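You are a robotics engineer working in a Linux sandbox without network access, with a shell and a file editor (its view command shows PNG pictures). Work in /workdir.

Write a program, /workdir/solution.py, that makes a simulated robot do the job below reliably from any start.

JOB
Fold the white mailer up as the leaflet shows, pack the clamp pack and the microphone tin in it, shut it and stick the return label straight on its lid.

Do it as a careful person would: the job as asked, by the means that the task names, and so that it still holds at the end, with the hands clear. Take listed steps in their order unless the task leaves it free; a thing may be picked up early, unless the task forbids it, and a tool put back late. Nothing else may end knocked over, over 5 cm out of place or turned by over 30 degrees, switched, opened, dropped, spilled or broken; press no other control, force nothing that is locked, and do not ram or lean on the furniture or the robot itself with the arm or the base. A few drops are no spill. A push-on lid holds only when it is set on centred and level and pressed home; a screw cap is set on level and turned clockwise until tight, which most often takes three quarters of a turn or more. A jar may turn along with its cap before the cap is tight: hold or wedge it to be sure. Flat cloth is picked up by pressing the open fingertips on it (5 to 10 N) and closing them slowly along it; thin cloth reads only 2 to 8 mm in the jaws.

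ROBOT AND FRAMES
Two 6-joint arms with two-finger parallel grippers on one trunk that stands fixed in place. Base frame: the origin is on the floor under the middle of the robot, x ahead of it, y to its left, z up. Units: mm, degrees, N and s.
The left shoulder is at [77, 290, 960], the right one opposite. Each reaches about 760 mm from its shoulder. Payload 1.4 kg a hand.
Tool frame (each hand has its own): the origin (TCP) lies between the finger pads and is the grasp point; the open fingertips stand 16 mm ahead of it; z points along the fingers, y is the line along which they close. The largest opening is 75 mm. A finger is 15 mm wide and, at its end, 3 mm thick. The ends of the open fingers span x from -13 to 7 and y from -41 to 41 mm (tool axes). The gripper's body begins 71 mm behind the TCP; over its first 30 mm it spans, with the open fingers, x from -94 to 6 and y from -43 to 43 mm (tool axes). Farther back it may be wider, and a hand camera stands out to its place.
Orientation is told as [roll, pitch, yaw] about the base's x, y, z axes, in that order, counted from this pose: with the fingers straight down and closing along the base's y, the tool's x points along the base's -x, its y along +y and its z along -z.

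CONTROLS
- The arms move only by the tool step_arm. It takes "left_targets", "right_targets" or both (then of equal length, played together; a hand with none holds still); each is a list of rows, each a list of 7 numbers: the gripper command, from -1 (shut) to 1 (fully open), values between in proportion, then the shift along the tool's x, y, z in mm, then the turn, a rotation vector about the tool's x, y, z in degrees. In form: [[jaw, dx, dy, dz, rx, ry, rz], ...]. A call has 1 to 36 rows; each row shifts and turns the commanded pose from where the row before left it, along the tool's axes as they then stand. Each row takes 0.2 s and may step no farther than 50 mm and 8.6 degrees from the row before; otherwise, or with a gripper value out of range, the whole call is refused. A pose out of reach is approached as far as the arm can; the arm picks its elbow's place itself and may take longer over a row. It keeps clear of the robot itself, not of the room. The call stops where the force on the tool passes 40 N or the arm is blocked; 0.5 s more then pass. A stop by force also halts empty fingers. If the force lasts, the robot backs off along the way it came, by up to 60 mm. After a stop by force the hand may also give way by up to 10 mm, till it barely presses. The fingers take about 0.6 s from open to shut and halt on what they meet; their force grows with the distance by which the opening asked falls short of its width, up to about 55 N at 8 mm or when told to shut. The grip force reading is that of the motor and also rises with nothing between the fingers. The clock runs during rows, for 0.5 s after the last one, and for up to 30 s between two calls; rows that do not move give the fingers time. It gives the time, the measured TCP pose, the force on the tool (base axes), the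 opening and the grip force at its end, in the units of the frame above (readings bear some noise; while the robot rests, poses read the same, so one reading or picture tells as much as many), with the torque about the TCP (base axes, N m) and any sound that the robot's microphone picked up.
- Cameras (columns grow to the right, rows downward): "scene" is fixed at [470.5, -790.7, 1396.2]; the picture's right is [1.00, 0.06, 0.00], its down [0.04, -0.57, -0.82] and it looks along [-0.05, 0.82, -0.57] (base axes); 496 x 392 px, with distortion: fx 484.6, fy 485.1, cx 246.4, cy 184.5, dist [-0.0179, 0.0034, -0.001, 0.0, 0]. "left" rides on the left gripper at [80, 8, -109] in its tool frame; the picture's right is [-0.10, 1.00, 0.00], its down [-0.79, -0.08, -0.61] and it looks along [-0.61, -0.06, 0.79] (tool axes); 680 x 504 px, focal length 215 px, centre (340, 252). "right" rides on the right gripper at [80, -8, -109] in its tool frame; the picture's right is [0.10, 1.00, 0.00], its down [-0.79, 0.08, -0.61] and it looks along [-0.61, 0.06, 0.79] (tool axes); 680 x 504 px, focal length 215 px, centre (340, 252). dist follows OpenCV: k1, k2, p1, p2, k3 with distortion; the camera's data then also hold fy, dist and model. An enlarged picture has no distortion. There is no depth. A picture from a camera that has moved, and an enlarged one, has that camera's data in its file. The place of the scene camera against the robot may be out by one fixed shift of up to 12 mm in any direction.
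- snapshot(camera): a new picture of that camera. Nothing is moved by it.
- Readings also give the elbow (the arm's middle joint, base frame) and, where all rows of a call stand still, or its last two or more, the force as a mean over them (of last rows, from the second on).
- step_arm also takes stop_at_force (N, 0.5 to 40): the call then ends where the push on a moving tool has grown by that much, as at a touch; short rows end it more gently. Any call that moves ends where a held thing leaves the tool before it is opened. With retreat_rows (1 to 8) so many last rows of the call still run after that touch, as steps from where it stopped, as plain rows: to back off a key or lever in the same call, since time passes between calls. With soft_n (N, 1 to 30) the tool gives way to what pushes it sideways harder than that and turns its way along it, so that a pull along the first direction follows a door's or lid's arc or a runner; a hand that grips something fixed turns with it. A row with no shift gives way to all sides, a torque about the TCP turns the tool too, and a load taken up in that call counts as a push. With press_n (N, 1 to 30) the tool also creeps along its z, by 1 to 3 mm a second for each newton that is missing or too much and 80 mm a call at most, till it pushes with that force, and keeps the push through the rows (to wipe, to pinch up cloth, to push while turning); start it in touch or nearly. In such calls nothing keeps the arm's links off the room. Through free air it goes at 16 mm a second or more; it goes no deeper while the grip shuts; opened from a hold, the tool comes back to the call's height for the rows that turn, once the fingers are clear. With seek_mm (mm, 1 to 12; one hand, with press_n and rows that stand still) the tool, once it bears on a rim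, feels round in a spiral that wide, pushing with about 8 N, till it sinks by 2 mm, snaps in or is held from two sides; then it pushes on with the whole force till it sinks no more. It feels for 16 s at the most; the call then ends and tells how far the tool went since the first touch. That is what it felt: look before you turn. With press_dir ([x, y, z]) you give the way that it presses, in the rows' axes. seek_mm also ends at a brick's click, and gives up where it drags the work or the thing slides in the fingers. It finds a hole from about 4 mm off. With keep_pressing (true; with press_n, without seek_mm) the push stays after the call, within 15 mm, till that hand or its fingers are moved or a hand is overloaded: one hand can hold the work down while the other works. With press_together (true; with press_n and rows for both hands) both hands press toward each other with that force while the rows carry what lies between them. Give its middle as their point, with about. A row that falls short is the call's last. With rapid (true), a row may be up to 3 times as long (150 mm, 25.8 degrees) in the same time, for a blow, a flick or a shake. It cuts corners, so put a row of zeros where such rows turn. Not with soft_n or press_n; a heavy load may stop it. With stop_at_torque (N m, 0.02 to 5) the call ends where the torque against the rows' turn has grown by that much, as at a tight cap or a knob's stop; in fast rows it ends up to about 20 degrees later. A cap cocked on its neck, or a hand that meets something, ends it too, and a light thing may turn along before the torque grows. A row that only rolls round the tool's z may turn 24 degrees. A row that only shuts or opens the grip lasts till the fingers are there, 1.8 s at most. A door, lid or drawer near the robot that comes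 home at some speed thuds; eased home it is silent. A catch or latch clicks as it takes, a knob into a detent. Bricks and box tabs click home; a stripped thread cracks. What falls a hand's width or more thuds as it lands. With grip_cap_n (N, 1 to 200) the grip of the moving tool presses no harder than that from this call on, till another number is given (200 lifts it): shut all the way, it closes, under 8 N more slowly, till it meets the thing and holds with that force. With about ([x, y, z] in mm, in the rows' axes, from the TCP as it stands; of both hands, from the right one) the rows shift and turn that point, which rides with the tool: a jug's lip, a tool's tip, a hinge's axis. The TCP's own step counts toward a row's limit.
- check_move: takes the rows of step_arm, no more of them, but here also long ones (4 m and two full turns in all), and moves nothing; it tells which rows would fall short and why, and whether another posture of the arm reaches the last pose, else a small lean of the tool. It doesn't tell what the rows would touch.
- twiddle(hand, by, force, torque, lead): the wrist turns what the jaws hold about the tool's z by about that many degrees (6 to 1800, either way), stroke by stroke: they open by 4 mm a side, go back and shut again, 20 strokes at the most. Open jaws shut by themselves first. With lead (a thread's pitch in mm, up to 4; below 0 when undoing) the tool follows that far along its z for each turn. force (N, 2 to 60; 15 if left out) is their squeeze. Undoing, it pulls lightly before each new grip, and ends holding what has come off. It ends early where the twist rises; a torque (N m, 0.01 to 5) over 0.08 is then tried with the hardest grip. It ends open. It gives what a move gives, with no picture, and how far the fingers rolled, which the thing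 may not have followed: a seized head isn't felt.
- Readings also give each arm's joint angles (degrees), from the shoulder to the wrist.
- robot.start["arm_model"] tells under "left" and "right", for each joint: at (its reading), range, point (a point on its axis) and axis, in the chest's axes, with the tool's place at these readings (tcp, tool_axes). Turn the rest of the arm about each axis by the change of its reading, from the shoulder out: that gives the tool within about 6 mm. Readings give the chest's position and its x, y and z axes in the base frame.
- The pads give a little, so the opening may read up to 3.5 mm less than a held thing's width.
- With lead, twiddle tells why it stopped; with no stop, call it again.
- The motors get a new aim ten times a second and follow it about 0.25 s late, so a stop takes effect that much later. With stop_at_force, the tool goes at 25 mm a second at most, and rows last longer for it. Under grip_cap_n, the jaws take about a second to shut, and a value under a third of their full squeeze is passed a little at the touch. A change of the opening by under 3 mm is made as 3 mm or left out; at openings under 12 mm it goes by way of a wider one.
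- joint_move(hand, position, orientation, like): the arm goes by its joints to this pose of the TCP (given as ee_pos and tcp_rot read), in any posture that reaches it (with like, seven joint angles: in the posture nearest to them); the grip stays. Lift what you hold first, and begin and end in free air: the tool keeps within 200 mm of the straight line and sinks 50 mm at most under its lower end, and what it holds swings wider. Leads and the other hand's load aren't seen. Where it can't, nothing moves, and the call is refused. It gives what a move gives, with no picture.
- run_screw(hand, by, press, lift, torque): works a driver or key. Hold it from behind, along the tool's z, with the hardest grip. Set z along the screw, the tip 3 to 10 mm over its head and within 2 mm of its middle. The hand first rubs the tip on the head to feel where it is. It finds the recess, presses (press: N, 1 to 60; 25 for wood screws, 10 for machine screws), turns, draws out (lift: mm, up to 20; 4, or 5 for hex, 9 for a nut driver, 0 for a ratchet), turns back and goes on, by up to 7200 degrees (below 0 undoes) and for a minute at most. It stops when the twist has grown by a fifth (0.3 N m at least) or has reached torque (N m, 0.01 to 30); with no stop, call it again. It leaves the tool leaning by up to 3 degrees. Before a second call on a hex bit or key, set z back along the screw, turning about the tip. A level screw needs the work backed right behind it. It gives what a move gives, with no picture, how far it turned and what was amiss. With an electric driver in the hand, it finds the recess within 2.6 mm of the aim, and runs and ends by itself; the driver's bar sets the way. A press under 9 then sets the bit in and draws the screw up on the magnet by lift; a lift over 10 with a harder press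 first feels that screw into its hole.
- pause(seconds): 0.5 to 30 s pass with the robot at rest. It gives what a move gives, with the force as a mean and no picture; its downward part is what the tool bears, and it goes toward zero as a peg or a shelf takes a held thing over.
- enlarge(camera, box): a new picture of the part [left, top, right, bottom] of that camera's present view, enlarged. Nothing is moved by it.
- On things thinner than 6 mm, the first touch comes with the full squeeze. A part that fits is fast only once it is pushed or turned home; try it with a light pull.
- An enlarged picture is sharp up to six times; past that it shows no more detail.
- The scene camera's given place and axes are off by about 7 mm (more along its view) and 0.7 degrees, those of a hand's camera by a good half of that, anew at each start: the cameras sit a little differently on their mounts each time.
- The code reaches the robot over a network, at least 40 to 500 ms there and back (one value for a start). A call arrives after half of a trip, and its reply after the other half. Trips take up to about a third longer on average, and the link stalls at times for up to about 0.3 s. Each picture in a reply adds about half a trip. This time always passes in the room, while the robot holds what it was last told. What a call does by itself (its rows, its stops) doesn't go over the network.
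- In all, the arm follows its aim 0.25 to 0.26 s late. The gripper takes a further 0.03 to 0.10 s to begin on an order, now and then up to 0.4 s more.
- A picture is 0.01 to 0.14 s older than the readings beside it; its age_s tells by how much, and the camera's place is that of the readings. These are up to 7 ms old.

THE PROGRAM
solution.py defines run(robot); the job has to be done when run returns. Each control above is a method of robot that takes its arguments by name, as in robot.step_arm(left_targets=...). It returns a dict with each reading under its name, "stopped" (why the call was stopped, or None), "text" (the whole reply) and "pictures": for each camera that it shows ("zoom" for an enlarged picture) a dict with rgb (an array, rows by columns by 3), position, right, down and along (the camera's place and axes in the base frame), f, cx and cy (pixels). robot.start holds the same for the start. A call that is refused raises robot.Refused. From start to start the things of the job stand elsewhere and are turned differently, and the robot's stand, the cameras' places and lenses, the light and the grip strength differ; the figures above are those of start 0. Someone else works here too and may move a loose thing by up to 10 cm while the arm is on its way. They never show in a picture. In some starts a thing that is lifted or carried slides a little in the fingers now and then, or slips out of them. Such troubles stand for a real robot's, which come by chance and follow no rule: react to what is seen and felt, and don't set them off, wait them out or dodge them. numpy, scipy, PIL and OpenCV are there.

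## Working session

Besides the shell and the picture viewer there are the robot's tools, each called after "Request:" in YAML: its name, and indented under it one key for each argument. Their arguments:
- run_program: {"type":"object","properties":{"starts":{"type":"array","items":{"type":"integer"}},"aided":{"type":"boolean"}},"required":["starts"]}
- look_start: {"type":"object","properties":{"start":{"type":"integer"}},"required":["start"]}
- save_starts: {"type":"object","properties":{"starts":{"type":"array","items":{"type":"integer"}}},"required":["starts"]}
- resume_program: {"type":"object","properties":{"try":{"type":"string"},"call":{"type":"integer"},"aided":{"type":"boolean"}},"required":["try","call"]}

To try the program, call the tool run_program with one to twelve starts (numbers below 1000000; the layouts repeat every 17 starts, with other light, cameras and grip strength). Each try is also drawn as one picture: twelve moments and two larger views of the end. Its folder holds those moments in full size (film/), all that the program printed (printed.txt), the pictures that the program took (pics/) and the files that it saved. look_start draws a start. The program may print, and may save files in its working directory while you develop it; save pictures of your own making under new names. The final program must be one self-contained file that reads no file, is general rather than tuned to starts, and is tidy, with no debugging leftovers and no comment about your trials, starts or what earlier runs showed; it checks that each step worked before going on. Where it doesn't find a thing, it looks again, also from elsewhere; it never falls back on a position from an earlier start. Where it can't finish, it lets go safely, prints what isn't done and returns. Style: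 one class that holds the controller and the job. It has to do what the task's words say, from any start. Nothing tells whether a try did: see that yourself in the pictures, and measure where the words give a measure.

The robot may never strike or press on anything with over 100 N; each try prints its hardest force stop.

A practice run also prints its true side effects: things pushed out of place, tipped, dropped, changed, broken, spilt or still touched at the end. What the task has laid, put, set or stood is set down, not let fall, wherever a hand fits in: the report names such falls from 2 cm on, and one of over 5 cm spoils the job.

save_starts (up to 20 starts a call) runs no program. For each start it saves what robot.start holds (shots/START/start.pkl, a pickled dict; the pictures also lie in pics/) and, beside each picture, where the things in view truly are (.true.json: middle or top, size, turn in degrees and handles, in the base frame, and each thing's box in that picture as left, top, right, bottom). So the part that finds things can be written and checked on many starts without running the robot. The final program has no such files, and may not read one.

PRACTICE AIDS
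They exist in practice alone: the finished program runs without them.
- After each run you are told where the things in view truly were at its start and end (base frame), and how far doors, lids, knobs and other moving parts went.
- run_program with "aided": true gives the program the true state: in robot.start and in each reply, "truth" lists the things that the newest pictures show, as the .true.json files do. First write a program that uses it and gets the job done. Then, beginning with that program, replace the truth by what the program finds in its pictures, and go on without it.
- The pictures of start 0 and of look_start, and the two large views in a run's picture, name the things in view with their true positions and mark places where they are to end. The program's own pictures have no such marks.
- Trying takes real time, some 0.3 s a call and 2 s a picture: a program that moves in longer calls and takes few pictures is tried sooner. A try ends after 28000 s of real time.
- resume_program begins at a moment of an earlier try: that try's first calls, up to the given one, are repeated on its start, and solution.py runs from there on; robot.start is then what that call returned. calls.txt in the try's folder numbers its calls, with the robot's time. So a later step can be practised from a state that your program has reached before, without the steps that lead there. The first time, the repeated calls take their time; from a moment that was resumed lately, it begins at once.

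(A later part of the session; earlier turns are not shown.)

```bash
cd /workdir; cat dev/core.py
```

```text
import re
from contextlib import suppress
from functools import partial
from itertools import islice, product

import numpy as np
import cv2
from scipy.ndimage import distance_transform_edt
from scipy.optimize import least_squares
from scipy.spatial.transform import Rotation

HANDS = ('left', 'right')
SIDE = {'left': 1, 'right': -1}
OTHER = {'left': 'right', 'right': 'left'}
JOINTS = [0, 1, 3, 4, 5, 6]
DOWN = np.diag([-1.0, 1.0, -1.0])
TIP = np.array([1.0, 0.0, 16.0])
STIFFNESS = np.array([80.0, 80.0, 80.0, 10.0, 10.0, 10.0])
TABLE = 740.0
CARD = 3.0
OPEN = 75.0
LID_TOP = 58.0
THING_TOP = 760.5
LABEL_TOP = 815.5
PACKING_LEAN = 29.0
FLAP_BEND = 122.0
HALF_OUTLINE = [(260.3, 0), (260.3, 46), (258.8, 53.5), (254, 61.2), (246.5, 66.1), (239, 67.6), (210, 67.6), (209.5, 73.1),
                (202.5, 73.2), (185.5, 120.4), (154.2, 120.4), (141.4, 112.6), (130.8, 104.6), (122.1, 96.1), (116, 87.3),
                (113, 80.2), (107, 81.3), (105.6, 102.7), (91.3, 127.6), (59.2, 127.7), (55, 123.6), (53.3, 123.6), (53.3, 141.4),
                (49.1, 141.8), (45.9, 202.5), (10.3, 202.5), (7.8, 205.6), (-7.8, 205.6), (-10.3, 202.5), (-45.9, 202.5),
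                (-49.1, 141.8), (-53.3, 141.4), (-53.3, 123.6), (-55, 123.6), (-59.2, 127.7), (-91.3, 127.6), (-105.6, 102.7),
                (-107, 81.3), (-109, 80.8), (-109, 11), (-103.4, 9.4), (-99.4, 5.4), (-98, 0)]
OUTLINE = np.array(HALF_OUTLINE + [(u, -v) for u, v in HALF_OUTLINE[-2:0:-1]])

UP = np.array([0.0, 0.0, 1.0])
CELL = 3.0
MAP = np.stack(np.meshgrid(np.arange(60, 820, CELL), np.arange(-570, 571, CELL), TABLE, indexing='ij'), -1)[:, :, 0]

# The panels of the blank, lying flat: u runs from the front wall to the lid and v to the left.
# name: (the panel that it hangs on, a point of its crease, the way it extends from there, its outline)
PANELS = {
    'base': (None, (0, 0), (0, 0), [(51.4, 83.3), (-51.4, 83.3), (-51.4, -83.3), (51.4, -83.3)]),
    'front': ('base', (-51.4, 0), (-1, 0), [(-51.4, 80.8), (-109, 80.8), (-109, -80.8), (-51.4, -80.8)]),
    'back': ('base', (51.4, 0), (1, 0), [(108.6, 80.8), (51.4, 80.8), (51.4, -80.8), (108.6, -80.8)]),
    'lid': ('back', (108.6, 0), (1, 0), [(208.5, 73.1), (108.6, 73.1), (108.6, -73.1), (208.5, -73.1)]),
    'flap': ('lid', (208.5, 0), (1, 0), [(260.3, 46), (254, 61.2), (239, 67.6), (208.5, 67.6), (208.5, -67.6), (239, -67.6),
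                                         (254, -61.2), (260.3, -46)])}
for hand, side in SIDE.items():
    for name, parent, crease, outline in (
            ('front ear', 'front', 80, [(-55, 80), (-55, 124), (-59.2, 127.7), (-91.3, 127.6), (-105.6, 102.7), (-107, 80)]),
            ('back ear', 'back', 80, [(107, 80), (105.6, 102.7), (91.3, 127.6), (59.2, 127.7), (55, 124), (55, 80)]),
            ('outer', 'base', 83.3, [(53.3, 83.3), (53.3, 140.3), (-53.3, 140.3), (-53.3, 83.3)]),
            ('top', hand + ' outer', 140.3, [(49.1, 140.3), (49.1, 147.1), (-49.1, 147.1), (-49.1, 140.3)]),
            ('inner', hand + ' top', 147.1, [(49, 147.1), (45.9, 202.5), (-45.9, 202.5), (-49, 147.1)]),
            ('wing', 'lid', 71.7, [(203, 71.7), (185.5, 120.4), (154.2, 120.4), (130.8, 104.6), (116, 87.3), (110, 71.7)])):
        PANELS[hand + ' ' + name] = (parent, (0, side * crease), (0, side), [(u, side * v) for u, v in outline][::side])

# name: (its outline from above, the weights of red, green and blue that bring it out)
RECTANGLE = np.array([(1, 1), (-1, 1), (-1, -1), (1, -1)]) / 2
THINGS = {'clamp pack': (RECTANGLE * (56, 40), (1.6, 0, -1.6)),
          'microphone tin': (24 * np.array([(np.cos(a), np.sin(a)) for a in np.radians(range(0, 360, 10))]), (-5, 3, 2)),
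          'return label': (RECTANGLE * (85, 60), (0, 0, 1.1))}


def turn(x=0.0, y=0.0, z=0.0):
    """The rotation matrix of a rotation vector in degrees."""
    return Rotation.from_rotvec([x, y, z], degrees=True).as_matrix()


def turn_of(R):
    """The rotation vector, in degrees, of a rotation matrix."""
    return Rotation.from_matrix(R).as_rotvec(degrees=True)


def unit(v):
    return np.asarray(v, float) / np.linalg.norm(v)


class MailerJob:
    def __init__(self, robot):
        self.robot = robot
        self.state = robot.start
        self.arm = {h: self.read_arm(h) for h in HANDS}
        self.offset = {h: np.zeros(6) for h in HANDS}
        self.command = {h: self.reading(h) for h in HANDS}
        self.goal = {h: self.full(self.tip(h)) for h in HANDS}
        self.jaw = {h: self.state[h + '_grip_width'] for h in HANDS}
        self.given_mount = {}
        for h in HANDS:
            p, R = self.reading(h)
            cp, cR = self.given_camera(self.state['pictures'][h])
            self.given_mount[h] = (R.T @ (cp - p), R.T @ cR)
        self.mount = dict(self.given_mount)
        self.white, self.lens = {}, {}
        for camera, picture in self.state['pictures'].items():
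            rgb = cv2.blur(picture['rgb'], (3, 3))
            self.white[camera] = np.median(rgb[rgb[..., 2] >= np.percentile(rgb[..., 2], 97)], axis=0).astype(np.float32)
            self.lens[camera] = dict(zip('pR', self.given_camera(picture)), size=np.array(rgb.shape[1::-1]),
                                     **{key: picture[key] for key in ('f', 'cx', 'cy')})
        self.box_p, self.box_R = np.zeros(3), np.eye(3)
        self.angle = dict.fromkeys(PANELS, 0.0)
        self.rim = self.blank_edges()
        self.carries = np.array([[self.hangs_on(b, a) for b in PANELS] for a in PANELS])
        self.grips = {}
        self.clicks = 0
        self.views = []
        self.room = None

    def call(self, control, **arguments):
        try:
            reply = getattr(self.robot, control)(**arguments)
        except self.robot.Refused as refusal:
            raise RuntimeError(str(refusal))
        self.clicks += 'click' in reply['text']
        return reply

    # ---------------------------------------------------------------- kinematics

    def read_arm(self, hand):
        model = self.state['arm_model'][hand]
        chest = np.array(self.state['chest position'])
        axis = np.array([unit(a) for a in np.array(model['axis'])[JOINTS]])
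        low, high = np.array(model['range'])[JOINTS].T
        return dict(at=np.array(model['at'])[JOINTS], low=low, high=high, axis=axis,
                    point=np.array(model['point'])[JOINTS] + chest,
                    cross=np.array([np.cross(np.eye(3), a) for a in axis]), tcp=np.array(model['tcp']) + chest,
                    tool=Rotation.from_matrix(np.array(model['tool_axes']).T).as_matrix())

    def chain(self, hand, q):
        """The TCP's pose and the joints' points and axes at these joint angles."""
        arm = self.arm[hand]
        R, t = np.eye(3), np.zeros(3)
        points, axes = [], []
        for K, a, p, d in zip(arm['cross'], arm['axis'], arm['point'], np.radians(q - arm['at'])):
            points.append(R @ p + t)
            axes.append(R @ a)
            M = np.eye(3) + np.sin(d) * K + (1 - np.cos(d)) * K @ K
            t = t + R @ (p - M @ p)
            R = R @ M
        return R @ arm['tcp'] + t, R @ arm['tool'], np.array(points), np.array(axes)

    def solve(self, hand, p, R, q):
        """Joint angles near q for a TCP pose, and by how many mm the pose is missed."""
        arm = self.arm[hand]
        for _ in range(60):
            pq, Rq, points, axes = self.chain(hand, q)
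            e = np.r_[p - pq, 150 * np.radians(turn_of(R @ Rq.T))]
            miss = np.linalg.norm(e)
            if miss < 0.05:
                break
            J = np.hstack([np.cross(axes, pq - points), 150 * axes]).T
            dq = np.degrees(J.T @ np.linalg.solve(J @ J.T + (20 + miss) * np.eye(6), e))
            new = np.clip(q + dq * min(1, 25 / np.abs(dq).max()), arm['low'], arm['high'])
            if np.abs(new - q).max() < 0.005:
                break
            q = new
        return q, miss

    def margin(self, hand, q):
        return min((q - self.arm[hand]['low']).min(), (self.arm[hand]['high'] - q).min())

    def joints(self, hand):
        return np.array(self.state[hand + '_joint angles'])[JOINTS]

    def reading(self, hand):
        R = Rotation.from_euler('xyz', self.state[hand + '_tcp_rot'], degrees=True).as_matrix() @ DOWN
        return np.array(self.state[hand + '_ee_pos']), R

    def corrected(self, hand, p, R, q, offset):
        """The true TCP pose that belongs to a pose and joint angles as they are read."""
        p0, R0 = self.chain(hand, q)[:2]
        p1, R1 = self.chain(hand, q + offset)[:2]
        return p + p1 - p0, R1 @ R0.T @ R

    def tip(self, hand):
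        """The true pose of the point between the fingertips."""
        p, R = self.corrected(hand, *self.reading(hand), self.joints(hand), self.offset[hand])
        return p + R @ TIP, R

    # ---------------------------------------------------------------- motion

    def track(self, hand, poses, step, swing):
        """The TCP commands, row by row, that take the fingertips through these true poses, or None.

        A pose is a place and an orientation; the force and torque that the tips are to exert and the opening may follow.
        """
        p0, R0, W0 = self.goal[hand]
        jaw0 = self.jaw[hand]
        q = self.joints(hand) + self.offset[hand]
        out = []
        for pose in poses:
            p1, R1, W1 = self.full(pose)
            jaw1 = pose[3] if len(pose) > 3 else jaw0
            w = turn_of(R0.T @ R1)
            rows = np.linalg.norm(w) / swing + np.linalg.norm(W1 - W0) / 5
            n = max(1, int(np.ceil(max(rows, np.linalg.norm(p1 - p0) / step))))
            for s in np.arange(1, n + 1) / n:
                p, R, W = p0 + s * (p1 - p0), R0 @ turn(*(s * w)), W0 + s * (W1 - W0)
                q, miss = self.solve(hand, p - R @ TIP, R, q)
                points, axes = self.chain(hand, q)[2:]
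                torques = np.cross(axes, (p - points) / 1000) @ W[:3] + axes @ W[3:]
                aim = q - self.offset[hand] + np.degrees(torques / STIFFNESS)
                if miss > 1.0 or self.margin(hand, aim) < 1.0:
                    return None
                out.append((*self.chain(hand, aim)[:2], jaw0 + s * (jaw1 - jaw0)))
            p0, R0, W0, jaw0 = p1, R1, W1, jaw1
        return out

    @staticmethod
    def full(pose):
        load = pose[2] if len(pose) > 2 else []
        return np.array(pose[0], float), pose[1], np.r_[load, np.zeros(6 - len(load))]

    def rows(self, aims, longest=1):
        """The rows that take the hands' commands through a list of aims, and for each row the aim that it leads to."""
        rows, index, command = {h: [] for h in aims[0]}, [], dict(self.command)
        for k, aim in enumerate(aims):
            steps = {h: (p - command[h][0], turn_of(command[h][1].T @ R)) for h, (p, R, _) in aim.items()}
            parts = 1 + int(max(max(np.linalg.norm(d) / 48, np.linalg.norm(w) / 8.5) for d, w in steps.values()) / longest)
            for h, (d, w) in steps.items():
                for i in range(parts):
                    R = command[h][1] @ turn(*(w * i / parts))
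                    row = np.r_[np.clip(aim[h][2] / 37.5 - 1, -1, 1), R.T @ d / parts, w / parts]
                    rows[h].append([round(float(x), 5) for x in row])
                command[h] = aim[h][:2]
            index += [k] * parts
        return rows, index

    def reaches(self, hand, poses):
        aims = self.track(hand, poses, 40, 8)
        if aims is None:
            return False
        rows = self.rows([{hand: aim} for aim in aims[::-1 - len(aims) // 36][::-1]], longest=100)[0]
        return 'short' not in self.call('check_move', **{hand + '_targets': rows[hand]})['text']

    def move(self, left=None, right=None, jaw=None, step=30.0, swing=7.0, rest=0, **options):
        """Take the fingertips of one hand or both through lists of true poses; raises RuntimeError if they are stopped."""
        paths = {h: poses for h, poses in zip(HANDS, (left, right)) if poses is not None}
        self.jaw.update(jaw or {})
        tracks = {h: self.track(h, poses, step, swing) for h, poses in paths.items()}
        if any(t is None for t in tracks.values()):
            raise RuntimeError('a pose is out of reach')
        still = {h: (*self.command[h], self.jaw[h]) for h in HANDS}
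        aims = [{h: t[min(k, len(t) - 1)] if t else still[h] for h, t in tracks.items()}
                for k in range(max(map(len, tracks.values())) + rest)]
        goals = {**self.goal, **{h: self.full(path[-1]) for h, path in paths.items() if path}}
        while aims:
            rows, index = self.rows(aims)
            done = index[36] if len(index) > 36 else len(aims)
            self.state = self.call('step_arm', **{h + '_targets': r[:np.searchsorted(index, done)] for h, r in rows.items()}, **options)
            stop = self.state['stopped'] or ''.join(re.findall('.*out of reach.*', self.state['text']))
            if not stop:
                for h, (p, R, width) in aims[done - 1].items():
                    self.command[h], self.jaw[h] = (p, R), width
                aims = aims[done:]
                continue
            row = re.search(r'row (\d+)', stop)
            done = index[min(int(row.group(1)), len(index)) - 1] if row else 0
            for h in HANDS if self.state['stopped'] else rows:
                self.command[h], self.goal[h] = self.reading(h), self.full(self.tip(h))
                self.jaw[h] = aims[done].get(h, still[h])[2]
            short = re.search(r'short by ([\d.]+) mm and ([\d.]+) degrees', stop)
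            if short and max(map(float, short.groups())) < 7:
                done += 1
            elif 'left the tool' not in stop:
                raise RuntimeError(stop)
            aims = [{**still, **aim} for aim in aims[done:]]
        self.goal = goals

    def go(self, hand, *poses, jaw=None, **options):
        self.move(**{hand: list(poses)}, jaw=None if jaw is None else {hand: jaw}, **options)

    def settle(self, hand, p, R, within=1.0, tries=3):
        """Bring the fingertips to a pose, making up for the joints' friction."""
        for _ in range(tries):
            error = p - self.tip(hand)[0]
            if np.linalg.norm(error) < within:
                break
            self.go(hand, (self.goal[hand][0] + error, R, self.goal[hand][2]), rest=1)

    def touch(self, hand, p, R, load):
        """The end of a path that comes gently onto a surface at p and then leans on it with this load."""
        load = self.full((p, R, load))[2]
        way = unit(load[:3])
        return ([(p - d * way, R) for d in (14, 9, 6, 4, 2, 0)] + [(p, R, load * f / np.linalg.norm(load[:3])) for f in (1, 2, 3, 3)]
                + [(p, R, load)])

    def width(self, hand):
        return self.state[hand + '_grip_width']

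    def at(self, u, v, z):
        """The place in the room of a point in the mailer's frame, z above the table."""
        return self.box_p + self.box_R @ np.array([u, v, z], float)

    def local(self, p):
        return self.box_R.T @ (p - self.box_p)

    # ---------------------------------------------------------------- cameras

    @staticmethod
    def given_camera(picture):
        axes = np.c_[picture['right'], picture['down'], picture['along']]
        return np.array(picture['position']), Rotation.from_matrix(axes).as_matrix()

    def camera(self, hand):
        p, R = self.tip(hand)
        return p + R @ (self.mount[hand][0] - TIP), R @ self.mount[hand][1]

    def look(self, camera, box=None):
        """A new picture, with the camera's pose as well as it is known."""
        if box is None:
            reply = self.call('snapshot', camera=camera)
        else:
            reply = self.call('enlarge', camera=camera, box=[int(round(b)) for b in box])
        picture = dict(next(iter(reply['pictures'].values())), camera=camera)
        picture['p'], picture['R'] = self.given_camera(picture)
        if camera != 'scene':
            picture['p'], picture['R'] = self.camera(camera)
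        self.on_look(camera, picture, reply)
        return picture

    @staticmethod
    def project(picture, points):
        X = (np.asarray(points, float) - picture['p']) @ picture['R']
        return np.array([picture['cx'], picture['cy']]) + picture['f'] * X[..., :2] / np.maximum(X[..., 2:], 1.0)

    @staticmethod
    def sample(image, uv):
        uv = (uv - 0.5).astype(np.float32)
        return cv2.remap(image, uv[..., 0], uv[..., 1], cv2.INTER_LINEAR, borderMode=cv2.BORDER_CONSTANT,
                         borderValue=(np.nan,) * 4)

    @staticmethod
    def rim_points(outline, step=6.0):
        """Points along a closed outline, with their outward normals."""
        points, normals = [], []
        for a, b in zip(outline, np.roll(outline, -1, 0)):
            length = np.linalg.norm(b - a)
            if length >= 7:
                t = (b - a) / length
                n = max(1, int((length - 4) / step))
                for s in (np.arange(n) + 0.5) / n * (length - 4) + 2:
                    points.append(a + t * s)
                    normals.append([t[1], -t[0]])
        return np.array(points), np.array(normals)

    def fit_blank(self, picture, reaches=(30, 20, 12, 6, 4, 3, 3)):
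        """The pose of the flat blank in the camera's axes, from its outline, and the number of points that fit."""
        R, t = picture['R'].T @ self.box_R, picture['R'].T @ (self.box_p - picture['p'])
        rgb = cv2.GaussianBlur(picture['rgb'].astype(np.float32), (0, 0), 0.7)
        rim, normal = self.rim_points(OUTLINE)
        outward = np.c_[normal, np.zeros(len(rim))]
        f, centre = picture['f'], np.array([picture['cx'], picture['cy']])

        def pixel(X):
            return centre + f * X[:, :2] / np.maximum(X[:, 2:], 1.0)

        for reach in reaches:
            facing = (((-R.T @ t)[:2] - rim) * normal).sum(1) > 0
            P = np.c_[rim, np.where(facing, 0.0, CARD)]
            X = P @ R.T + t
            uv = pixel(X)
            n = (pixel(X + np.cross([0, 0, 1], outward) @ R.T) - uv) @ np.array([[0, -1], [1, 0]])
            n *= (np.sign(((pixel(X + outward @ R.T) - uv) * n).sum(1)) / (np.linalg.norm(n, axis=1) + 1e-9))[:, None]
            s = np.arange(-reach - 3, reach + 3.01, 0.5)
            strip = self.sample(rgb, uv[:, None] + s[None, :, None] * n[:, None])
            red, blue = strip[..., 0], strip[..., 2]
            fall = np.nan_to_num(blue[:, 4:-8] - blue[:, 8:-4])
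            inside, outside = blue[:, :-12], blue[:, 12:]
            valid = (outside < 0.5 * inside) & (outside < 0.62 * red[:, 12:]) & (inside > 0.55 * red[:, :-12]) & (inside > 50)
            k = (fall * valid * np.exp(-0.5 * (s[6:-6] / reach) ** 2)).argmax(1)
            i = np.arange(len(k))
            good = (fall[i, k] * valid[i, k] > 15) & (X[:, 2] > 20) & (k > 0) & (k < fall.shape[1] - 1)
            if good.sum() < 20:
                return R, t, 0
            k = np.clip(k, 1, fall.shape[1] - 2)
            a, b, c = fall[i, k - 1], fall[i, k], fall[i, k + 1]
            shift = s[6:-6][k] + 0.5 * np.clip(0.5 * (a - c) / np.minimum(a - 2 * b + c, -1e-3), -1, 1)
            seen, n, P = (uv + n * shift[:, None])[good], n[good], P[good]
            for _ in range(6):
                X = P @ R.T + t
                r = ((seen - pixel(X)) * n).sum(1)
                g = f * np.c_[n / X[:, 2:], -(n * X[:, :2]).sum(1) / X[:, 2] ** 2]
                J = np.c_[np.cross(X, g), g]
                w = 1 / (1 + (r / max(0.5, reach / 6)) ** 2)
                dx = np.linalg.solve(J.T @ (J * w[:, None]) + np.diag([1e3] * 3 + [1e-2] * 3), J.T @ (w * r))
                M = Rotation.from_rotvec(dx[:3]).as_matrix()
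                R, t = M @ R, M @ t + dx[3:]
        return R, t, int((np.abs(r) < 1).sum())

    # ---------------------------------------------------------------- calibration

    def stance(self, hand, p, lean=0.0, side=0.0, roll=0.0):
        """An orientation whose fingers lean away from the shoulder by `lean` and point to the left by `side`."""
        away = p - self.arm[hand]['point'][0]
        return turn(z=np.degrees(np.arctan2(away[1], away[0]))) @ turn(side, -lean) @ turn(z=roll) @ DOWN

    def park(self, hand):
        return np.array([250.0, 330.0 * SIDE[hand], 985.0]), DOWN

    def view_blank(self):
        """Views of the flat blank in many postures: the picture, the readings and the blank's pose in the camera's axes."""
        views = []
        middle = np.clip(self.box_p, [320, -40, TABLE], [440, 40, TABLE])
        for h, s in SIDE.items():
            for u, v, z, lean, side, roll in ((-20, 90, 130, 5, 0, 20), (10, 20, 120, 25, -15, -70), (0, 40, 90, 15, 20, -85),
                                              (0, 90, 100, 0, 0, 0), (30, 30, 130, 30, 0, 10), (30, 20, 90, 20, -15, 75),
                                              (20, 70, 110, 10, 15, 85), (0, 20, 80, 15, 0, 30)):
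                p = middle + [u, s * v, z]
                poses = ((p, self.stance(h, p, lean + more, s * side, s * roll)) for more in (0, 8, 16))
                pose = next((pose for pose in poses if self.reaches(h, [pose])), None)
                if pose:
                    self.go(h, pose, jaw=0, rest=1)
                    picture = self.look(h)
                    R, t, n = self.fit_blank(picture)
                    if n > 60:
                        views.append((picture, *self.reading(h), self.joints(h), R, t))
            self.go(h, self.park(h), step=40)
        return views

    def calibrate(self):
        """Find the joints' offsets, the hand cameras' mounts and the blank's pose from views of the blank, and map the table."""
        def errors(x, batches):
            out = [x[:24] * np.tile([1.5] * 3 + [0.6] * 3 + [0.2] * 3 + [1.5] * 3, 2), 0.02 * x[24:]]
            for h, y in zip(HANDS, (x[:12], x[12:24])):
                self.offset[h] = y[:6] + [0, 0, 0.7, -1.6, 0, 0]
                self.mount[h] = (self.given_mount[h][0] + y[6:9], turn(*y[9:]) @ self.given_mount[h][1])
            for (box_p, box_R, views), y in zip(batches, x[24:].reshape(-1, 3)):
                self.box_p, self.box_R = box_p + [y[0], y[1], 0], turn(z=y[2]) @ box_R
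                for picture, p, R, q, R_seen, t_seen in views:
                    h = picture['camera']
                    p, R = self.corrected(h, p, R, q, self.offset[h])
                    M = self.box_R @ R_seen.T @ (R @ self.mount[h][1]).T
                    out.append(np.r_[self.box_p - M @ R @ (self.mount[h][0] + self.mount[h][1] @ t_seen) - p, 3 * turn_of(M)])
                    picture['R'] = self.box_R @ R_seen.T
                    picture['p'] = self.box_p - picture['R'] @ t_seen
            return np.concatenate(out)

        known = dict(self.offset), dict(self.mount)
        views = self.view_blank()
        batches = self.views + [(self.box_p, self.box_R, views)]
        fit = least_squares(errors, np.zeros(24 + 3 * len(batches)), loss='soft_l1', f_scale=2.0, args=(batches,))
        misses = np.linalg.norm(errors(fit.x, batches)[len(fit.x):].reshape(-1, 6), axis=1)[-len(views):]
        self.log('calibrated on %d views to' % len(views), np.sort(misses)[-4:], fit.x[:24])
        fitting = [view for view, miss in zip(views, misses) if miss < 5]
        if min(sum(view[0]['camera'] == h for view in fitting) for h in HANDS) < 5:
            self.offset, self.mount = known
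            raise RuntimeError('the views of the blank do not agree')
        self.views.append((*batches[-1][:2], fitting))
        for h in HANDS:
            self.goal[h] = self.full(self.tip(h))
        self.survey([view[0] for view in fitting] + [self.look(h) for h in HANDS])

    def facing(self, fingers, camera):
        """The orientation with the fingers along one direction and the camera toward another (mailer's axes)."""
        z = unit(fingers)
        x = unit(camera - (camera @ z) * z)
        return self.box_R @ np.c_[x, np.cross(z, x), z]
```

```bash
cd /workdir; cat dev/job.py
```

```text
    # ---------------------------------------------------------------- packing

    def pick(self, hand, name, attempt):
        """Take a thing with the hand leaning as it has to in the mailer; returns its width and the pose it is taken in."""
        p, yaw, _ = self.find(hand, name, THING_TOP)
        away, round_ = self.stance(hand, p), len(THINGS[name][0]) > 4
        if round_:
            grips = [(turn_of(away @ DOWN)[2] + a, 48) for a in (0, 45, -45, 80, -80)]
        else:
            grips = sorted([(yaw + a, 56 if a % 180 else 40) for a in (0, 90, 180, 270)],
                           key=lambda g: np.linalg.norm(turn_of(away.T @ turn(z=g[0]) @ DOWN)) + 3 * g[1])
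        grips = [(turn(z=bearing) @ turn(y=-lean) @ DOWN, width) for lean in (PACKING_LEAN, 20, 38) for bearing, width in grips]
        grips = (grip for grip in grips if self.reaches(hand, [(p + z * UP, grip[0]) for z in (100, -16, 40)]))
        grips = list(islice(grips, 1 + attempt // 2))
        if not grips:
            raise RuntimeError('the %s is out of reach' % name)
        R, width = grips[-1]
        self.go(hand, (p + 90 * UP, R), (p + 30 * UP, R), jaw=min(width + 26, OPEN), rest=1)
        self.settle(hand, p + 30 * UP, R, within=2)
        near, turned = self.refind(hand, name, p, yaw)
        R = R if round_ else turn(z=turned) @ R
        self.go(hand, *[(self.goal[hand][0] + near - p - z * UP, R) for z in (15, 36)], step=6, rest=1)
        self.settle(hand, near - 12 * UP, R, within=2, tries=2)
        self.go(hand, jaw=0, rest=2, grip_cap_n=12)
        self.say('picked', hand)
        if abs(self.width(hand) - width) > 6:
            raise RuntimeError('the fingers missed the %s' % name)
        return self.width(hand), (near - 12 * UP, R)

    def set_down(self, hand, p, R):
        self.go(hand, (p + 23 * UP, R), *self.touch(hand, p, R, -4 * UP), step=12, rest=1)
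        self.say('set', hand)
        self.go(hand, jaw=self.width(hand) + 10, rest=2, grip_cap_n=200)
        p, back = self.tip(hand)[0], -R[:, 2] * [1, 1, 0]
        self.go(hand, (p, R), (p + 10 * back + 40 * UP, R), (p + 30 * back + 110 * UP, R), step=15, rest=1)

    def put_in(self, hand, name, v, attempt):
        """Carry a thing low to the mailer and set it down in it; if the hand is stopped, the thing is put back."""
        width, (home, taken) = self.pick(hand, name, attempt)
        R = self.slanted(hand, 0, np.degrees(np.arccos(-taken[2, 2])))
        try:
            self.lift(hand, 45)
            for path in ([(-6, SIDE[hand] * 175, 50)], [(-6, SIDE[hand] * 140, 88), (-6, v, 88)]):
                self.go(hand, *[self.pose(place, R) for place in path], step=20, rest=1)
                self.say('carried', hand)
                if self.width(hand) < width - 8:
                    raise RuntimeError('the %s has slipped out of the fingers' % name)
            self.settle(hand, *self.goal[hand][:2], within=2)
            self.set_down(hand, self.goal[hand][0] * [1, 1, 0] + (TABLE + 7) * UP, R)
        except RuntimeError:
            if self.jaw[hand] < 5 and self.width(hand) > 10:
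                self.lift(hand, 95)
                self.go(hand, (home + 85 * UP, taken), step=20)
                self.set_down(hand, home, taken)
            raise

    def pack(self, name, v):
        for attempt in range(6):
            self.attempt(self.put_in, 'left', name, v, attempt)
            if self.is_packed(name, self.inspect()):
                return
        raise RuntimeError('the %s is not in the mailer' % name)

    # ---------------------------------------------------------------- the label

    def take_label(self, hand):
        """Pinch the end of the label that stands out from its feeder and peel it off; returns the hand's stance to it."""
        middle, yaw = self.find_label(hand)
        M = turn(z=yaw)
        for lean, skew in product((45, 38, 30, 22), (0, 12, 24, 32)):
            stance = turn(x=-skew) @ turn(z=90) @ DOWN
            p, R, along = middle + M @ [-29, 0, 0], M @ turn(y=-lean) @ stance, M @ turn(y=-lean) @ -UP
            above, stance = [(p - 30 * along + 40 * UP, R), (p - 30 * along, R)], turn(y=-45) @ stance
            if self.reaches(hand, above + [(p, R), (p + M @ [-5, 0, 80], R), self.pose((-10, SIDE[hand] * 150, 170), self.box_R @ stance),
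                                           self.pose((-45, 0, 70), self.box_R @ stance)]):
                break
        self.go(hand, *above, jaw=44, rest=1)
        self.settle(hand, *above[1], within=2)
        middle, turned = self.refind(hand, 'return label', middle, yaw)
        M, R, shift = turn(z=turned) @ M, turn(z=turned) @ R, middle + turn(z=turned) @ M @ [-29, 0, 0] - p
        self.go(hand, (self.goal[hand][0] + shift + 30 * along, R), step=10, rest=1)
        self.settle(hand, p + shift, R, within=2, tries=2)
        self.go(hand, jaw=0, rest=2)
        self.say('pinch', hand)
        self.go(hand, (p + shift + M @ [-3, 0, 30], R), (p + shift + M @ [-5, 0, 80], R), step=8)
        return stance

    def show_label(self, hand, stance):
        """Show the label to the other hand's camera; returns how far it reaches past the tips, its offset and its skew."""
        R = self.box_R @ stance
        self.go(hand, self.pose((-10, SIDE[hand] * 150, 170), R))
        sheet = self.box_R @ turn(y=-45) @ np.array([[0, 0, 1], [0, 1, 0], [-1, 0, 0]])
        for roll in (-70, -55, -40, 0):
            pose = self.pose((-12, SIDE[hand] * 15, LID_TOP + 100), turn(*(roll * -sheet[:, 0])) @ R)
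            if self.reaches(hand, [pose]):
                break
        self.go(hand, pose, rest=1)
        p, shown = self.tip(hand)
        axes = shown @ R.T @ sheet
        picture = self.look_at(OTHER[hand], p + 30 * axes[:, 0], 85)
        score, middle, skew = self.match(picture, 'return label', p + 30 * axes[:, 0], 25, 1, range(-25, 26), axes)
        along, across, _ = (middle - p) @ axes
        self.log('   held %.2f' % score, roll, along, across, skew)
        if score < 0.35:
            raise RuntimeError('the label is not in the fingers')
        along, across, _ = turn(z=-skew) @ [along, across, 0]
        return along + 42.5, across, turn(*(-skew * sheet[:, 2])) @ R

    def stick_label(self, hand):
        """Lay the label on the lid from its far end, hold it there with the other hand and let go."""
        other = OTHER[hand]
        length, v, R = self.show_label(hand, self.take_label(hand))
        self.go(hand, self.pose((-12, 0, LID_TOP + 90), R), rest=1)
        self.see([self.view(other)])
        slopes = np.radians([65, 48, 35, 20, 6])
        arc = [self.pose((42.5 - length * np.cos(a), -v, LID_TOP + length * np.sin(a)), R) for a in slopes]
        self.go(hand, arc[0], step=8, rest=1)
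        self.settle(hand, *arc[0][:2], within=1.5)
        self.say('over', hand)
        self.go(hand, *[(p + self.goal[hand][0] - arc[0][0], R) for p, *_ in arc[1:]], step=5, rest=1)
        self.say('laid', hand)
        finger = self.slanted(other, 52, -12, 45)
        self.go(other, self.pose((18, SIDE[other] * 60, 140), finger), self.pose((18, 0, LID_TOP + 20), finger), jaw=0, rest=1)
        self.settle(other, *self.goal[other][:2], within=3, tries=1)
        self.go(other, *self.touch(other, *self.pose((18, 0, LID_TOP + 2), finger, -6 * UP)), rest=2)
        self.go(hand, jaw=12, rest=2)
        self.go(hand, self.pose((-55, 0, LID_TOP + 16), R), self.pose((-75, 0, LID_TOP + 36), R), step=6)
        self.go(hand, self.pose((-60, SIDE[hand] * 110, 130), R))
        self.aside(hand, 0)
        self.lift(other, 120)

    def label_on_lid(self):
        """The middle of the label on the lid and its turn, both in the mailer's frame, or None."""
        score, p, yaw = max((self.match(picture, 'return label', self.at(0, 0, LID_TOP + 1), 30, 1, range(-20, 21), self.box_R)
                             for picture in self.inspect('lid')), key=lambda found: found[0])
        self.log('   on lid %.2f' % score, self.local(p), yaw)
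        return (self.local(p), yaw) if score > 0.25 else None

    def smooth_label(self, hand, v):
        """Press the label down all over."""
        R = self.slanted(hand, 12, 10, 0)
        self.go(hand, self.pose((0, v, 120), R), self.pose((0, v, LID_TOP + 16), R), jaw=24, rest=1)
        self.settle(hand, *self.goal[hand][:2], within=2, tries=2)
        for u in (0, 17, 34, -17, -34):
            self.go(hand, *self.touch(hand, *self.pose((u, v, LID_TOP + 2), R, -7 * UP)), rest=2)
            self.go(hand, self.pose((u, v, LID_TOP + 14), R))
        self.lift(hand, 120)

    def label(self):
        for _ in range(4):
            self.attempt(self.stick_label, 'right')
            found = self.label_on_lid()
            if found:
                self.attempt(self.smooth_label, 'left', found[0][1])
                found = self.label_on_lid()
                if not found or abs(found[1]) > 5 or self.angle['lid'] < 85:
                    break
                return
        raise RuntimeError('the label is not straight on the shut lid')

    # ---------------------------------------------------------------- the job

    def inspect(self, *doubtful):
        """Put the free hands aside and look at the mailer, twice with each if panels are in doubt; returns the pictures."""
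        pictures = []
        for h in HANDS:
            if h not in self.grips:
                rolled = abs(self.box_R[:, 1] @ self.goal[h][1][:, 0]) > 0.4
                if doubtful:
                    self.aside(h, *([80] if rolled else [0, 80]))
                    pictures.append(self.view(h))
                self.aside(h, *([80, 0] if rolled and not doubtful else [0]))
                pictures.append(self.view(h))
        self.see(pictures, *doubtful)
        return pictures

    def let_go(self, *hands):
        """Open the fingers and draw the hands back the way that they came, a hand that holds the mailer last."""
        for h in sorted(hands, key=lambda h: h in self.grips):
            self.grips.pop(h, None)
            p, R = self.tip(h)
            back = unit(UP - R[:, 2])
            for step in (dict(jaw=min(OPEN, self.width(h) + 25), rest=2, grip_cap_n=200), dict(step=15)):
                with suppress(RuntimeError):
                    self.go(h, (p + ('step' in step) * max(30, (TABLE + 130 - p[2]) / back[2]) * back, R), **step)

    def attempt(self, step, *arguments, hands=HANDS):
        """Run a step; if it meets with trouble, these hands let go."""
        try:
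            step(*arguments)
            return True
        except RuntimeError as trouble:
            print('trouble:', trouble)
            self.say('trouble in %s: %s' % (getattr(step, '__name__', ''), trouble), *HANDS)
            self.let_go(*hands)
            return False

    def achieve(self, panel, least, step, *arguments, tries=4, also=()):
        """Repeat a step till the pictures show the panel at this angle at least."""
        for _ in range(tries):
            self.attempt(step, *arguments)
            self.inspect(panel, *also)
            self.say('> ' + panel)
            if self.angle[panel] >= least:
                return
        raise RuntimeError('the %s is not folded' % panel)

    def steady(self, hand, by, place):
        """Have this hand, and no other, hold the mailer by its front wall, at this place."""
        if OTHER[hand] in self.grips or self.grips.get(hand, by) != by:
            for h in list(self.grips):
                self.release(h)
            self.inspect()
        if hand not in self.grips:
            self.aside(hand, 80)
            self.grip(hand, by, self.angle['front'])
        self.bring(hand, 90, place)

    def bring(self, hand, angle, place):
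        if np.linalg.norm(place - self.box_p) > 12 or abs(turn_of(self.box_R)[2]) > 4:
            self.carry(hand, angle, place)
            self.inspect()

    def take_bearings(self):
        for _ in range(3):
            self.locate_blank()
            if self.attempt(self.calibrate):
                return
        raise RuntimeError('the hands cannot be gauged against the blank')

    def square_blank(self):
        """Steer the flat blank to the working place, unless it lies there."""
        for _ in range(5):
            target = self.place_for(378, -8)
            self.log('target', target, 'from', self.box_p, turn_of(self.box_R)[2])
            if np.linalg.norm(target - self.box_p) < 18 and abs(turn_of(self.box_R)[2]) < 6:
                return
            self.attempt(self.steer, target)
            self.locate_blank()
        raise RuntimeError('the blank cannot be brought to the working place')

    def prise_front(self):
        if np.linalg.norm(self.place_for(378, -8) - self.box_p) > 28 or abs(turn_of(self.box_R)[2]) > 10:
            self.square_blank()
        self.prise('right', (-109, -45), (-1, 0), (0, -1), 44)
        self.angle['front'] = 20

    def front_ear(self, hand):
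        holder = OTHER[hand]
        self.steady(holder, self.by_front, self.place_for(378, -8))
        self.go(holder, self.by_front(holder, 82, 6))
        self.angle['front'] = 82
        self.fold_ear(hand, 'front')
        self.go(holder, self.by_front(holder, 90, 3))
        self.angle['front'] = 90

    def back_ear(self, hand):
        spots = [(u, SIDE[hand] * 215) for u in (80, 130, 180)] * (hand == 'right')
        self.steady(OTHER[hand], self.by_front, self.place_for(378, -8, hand=spots))
        if self.angle[hand + ' back ear'] < 25:
            self.crease_ear(hand, OTHER[hand])
        else:
            self.fold_ear(hand, 'back')

    def raise_back(self):
        if 'right' in self.grips:
            self.let_go('right')
            self.inspect('back')
        self.steady('left', self.by_front, self.place_for(352, -8))
        self.go('left', self.by_front('left', 90, 3))
        self.lift_back('right')
        self.release('left')

    def hand_over(self):
        """Take the latched left wall from the hand that has held the back wall up."""
        self.grip('left', self.by_side, 90, 30)
        if 'right' in self.grips:
            self.release('right')

    def close_side(self, hand, tilt, place):
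        """Roll a side wall over its ears and work it till its tab clicks into the slot."""
        holder, clicks = OTHER[hand], self.clicks
        outer, top, inner = (hand + ' ' + panel for panel in ('outer', 'top', 'inner'))
        for _ in range(5):
            if self.angle[outer] + self.angle[top] + self.angle[inner] < 225:
                self.bring(holder, 85 if hand == 'left' else 90, place)
                if not self.attempt(self.roll_side, hand, tilt, hands=[hand]):
                    self.inspect(outer, top, inner)
                    continue
            else:
                self.go(hand, self.pose((-20, SIDE[hand] * 80, 100), self.slanted(hand, 0, 30)), jaw=50)
            self.attempt(self.latch, hand, clicks, hands=[hand])
            if self.clicks > clicks:
                self.angle.update({'front': 90, 'back': 90, outer: 90, top: 83, inner: 97})
                self.inspect(outer)
            else:
                self.inspect(outer, top, inner)
            self.say('> ' + outer)
            if self.clicks > clicks and self.angle[outer] > 82:
                return
        raise RuntimeError('the %s wall is not latched' % hand)

    def latch(self, hand, clicks):
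        self.squeeze(hand)
        self.go(hand, self.pose((0, SIDE[hand] * 80, 100), self.slanted(hand, 0, 30)))
        if self.box_p[0] < 365:
            self.bring(OTHER[hand], 90, self.place_for(380, 0, back=100, left=100))
        if self.clicks == clicks:
            self.press_home(hand)

    def wing(self, hand):
        holder = OTHER[hand]
        self.steady(holder, self.by_rim, self.place_for(388, 42, back=100, left=100, right=100))
        self.go(holder, self.by_rim(holder, 90, 6))
        self.aside(hand, 80)
        if self.angle[hand + ' wing'] < 25:
            self.crease(hand, self.by_wing, 102)
            self.angle[hand + ' wing'] = 50
        else:
            self.fold_wing(hand)

    def over_flap(self):
        """Hold the mailer with the left hand and bring the right one above the upright lid; returns its pose."""
        self.steady('left', self.by_rim, self.place_for(388, 42, back=100, left=100, right=100))
        self.go('left', self.by_rim('left', 90, 6))
        self.aside('right', 80)
        high = self.pose((40, -130, 225), self.slanted('right', 40, 0, 90))
        self.go('right', high)
        return high

    def crease_flap(self):
        high = self.over_flap()
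        self.crease('right', self.by_flap, 92)
        self.angle['flap'] = 45
        self.go('right', high)

    def shut(self):
        self.over_flap()
        self.fold_flap('right')
        self.release('left')
        self.aside('left', 80, 0)
        self.lead_in('right', 'left')
        self.press_lid('left', 'right')

    def fold_up(self):
        self.take_bearings()
        self.square_blank()
        self.take_bearings()
        self.achieve('front', 10, self.prise_front, tries=6)
        self.achieve('front', 84, self.raise_front, also=('left front ear', 'right front ear'))
        for hand in HANDS:
            self.achieve(hand + ' front ear', 84, self.front_ear, hand)
            self.achieve(hand + ' back ear', 84, self.back_ear, hand, tries=6)
        self.achieve('back', 72, self.raise_back)
        self.close_side('left', 13, self.place_for(378, -8, back=100, left=220))
        self.achieve('left outer', 82, self.hand_over)
        self.close_side('right', 24, self.place_for(380, 35, back=100, left=100))
        self.release('left')
        self.inspect()

    def close_lid(self):
        for hand in HANDS:
            self.achieve(hand + ' wing', 82, self.wing, hand, tries=6)
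        self.achieve('flap', 25, self.crease_flap)
        self.achieve('lid', 85, self.shut, tries=3, also=('flap',))

    def work(self):
        steps = [('fold the mailer up', self.fold_up), ('pack the clamp pack', partial(self.pack, 'clamp pack', -29)),
                 ('pack the microphone tin', partial(self.pack, 'microphone tin', 28)), ('shut the mailer', self.close_lid),
                 ('stick the label on', self.label)]
        try:
            while steps:
                steps[0][1]()
                steps.pop(0)
        except RuntimeError as trouble:
            print('Stopped: %s. Not done: %s.' % (trouble, ', '.join(name for name, _ in steps)))
            self.say('STOPPED %s' % trouble)
            self.let_go(*HANDS)
        for h in HANDS:
            self.attempt(partial(self.go, h, self.park(h), step=40), hands=())
```

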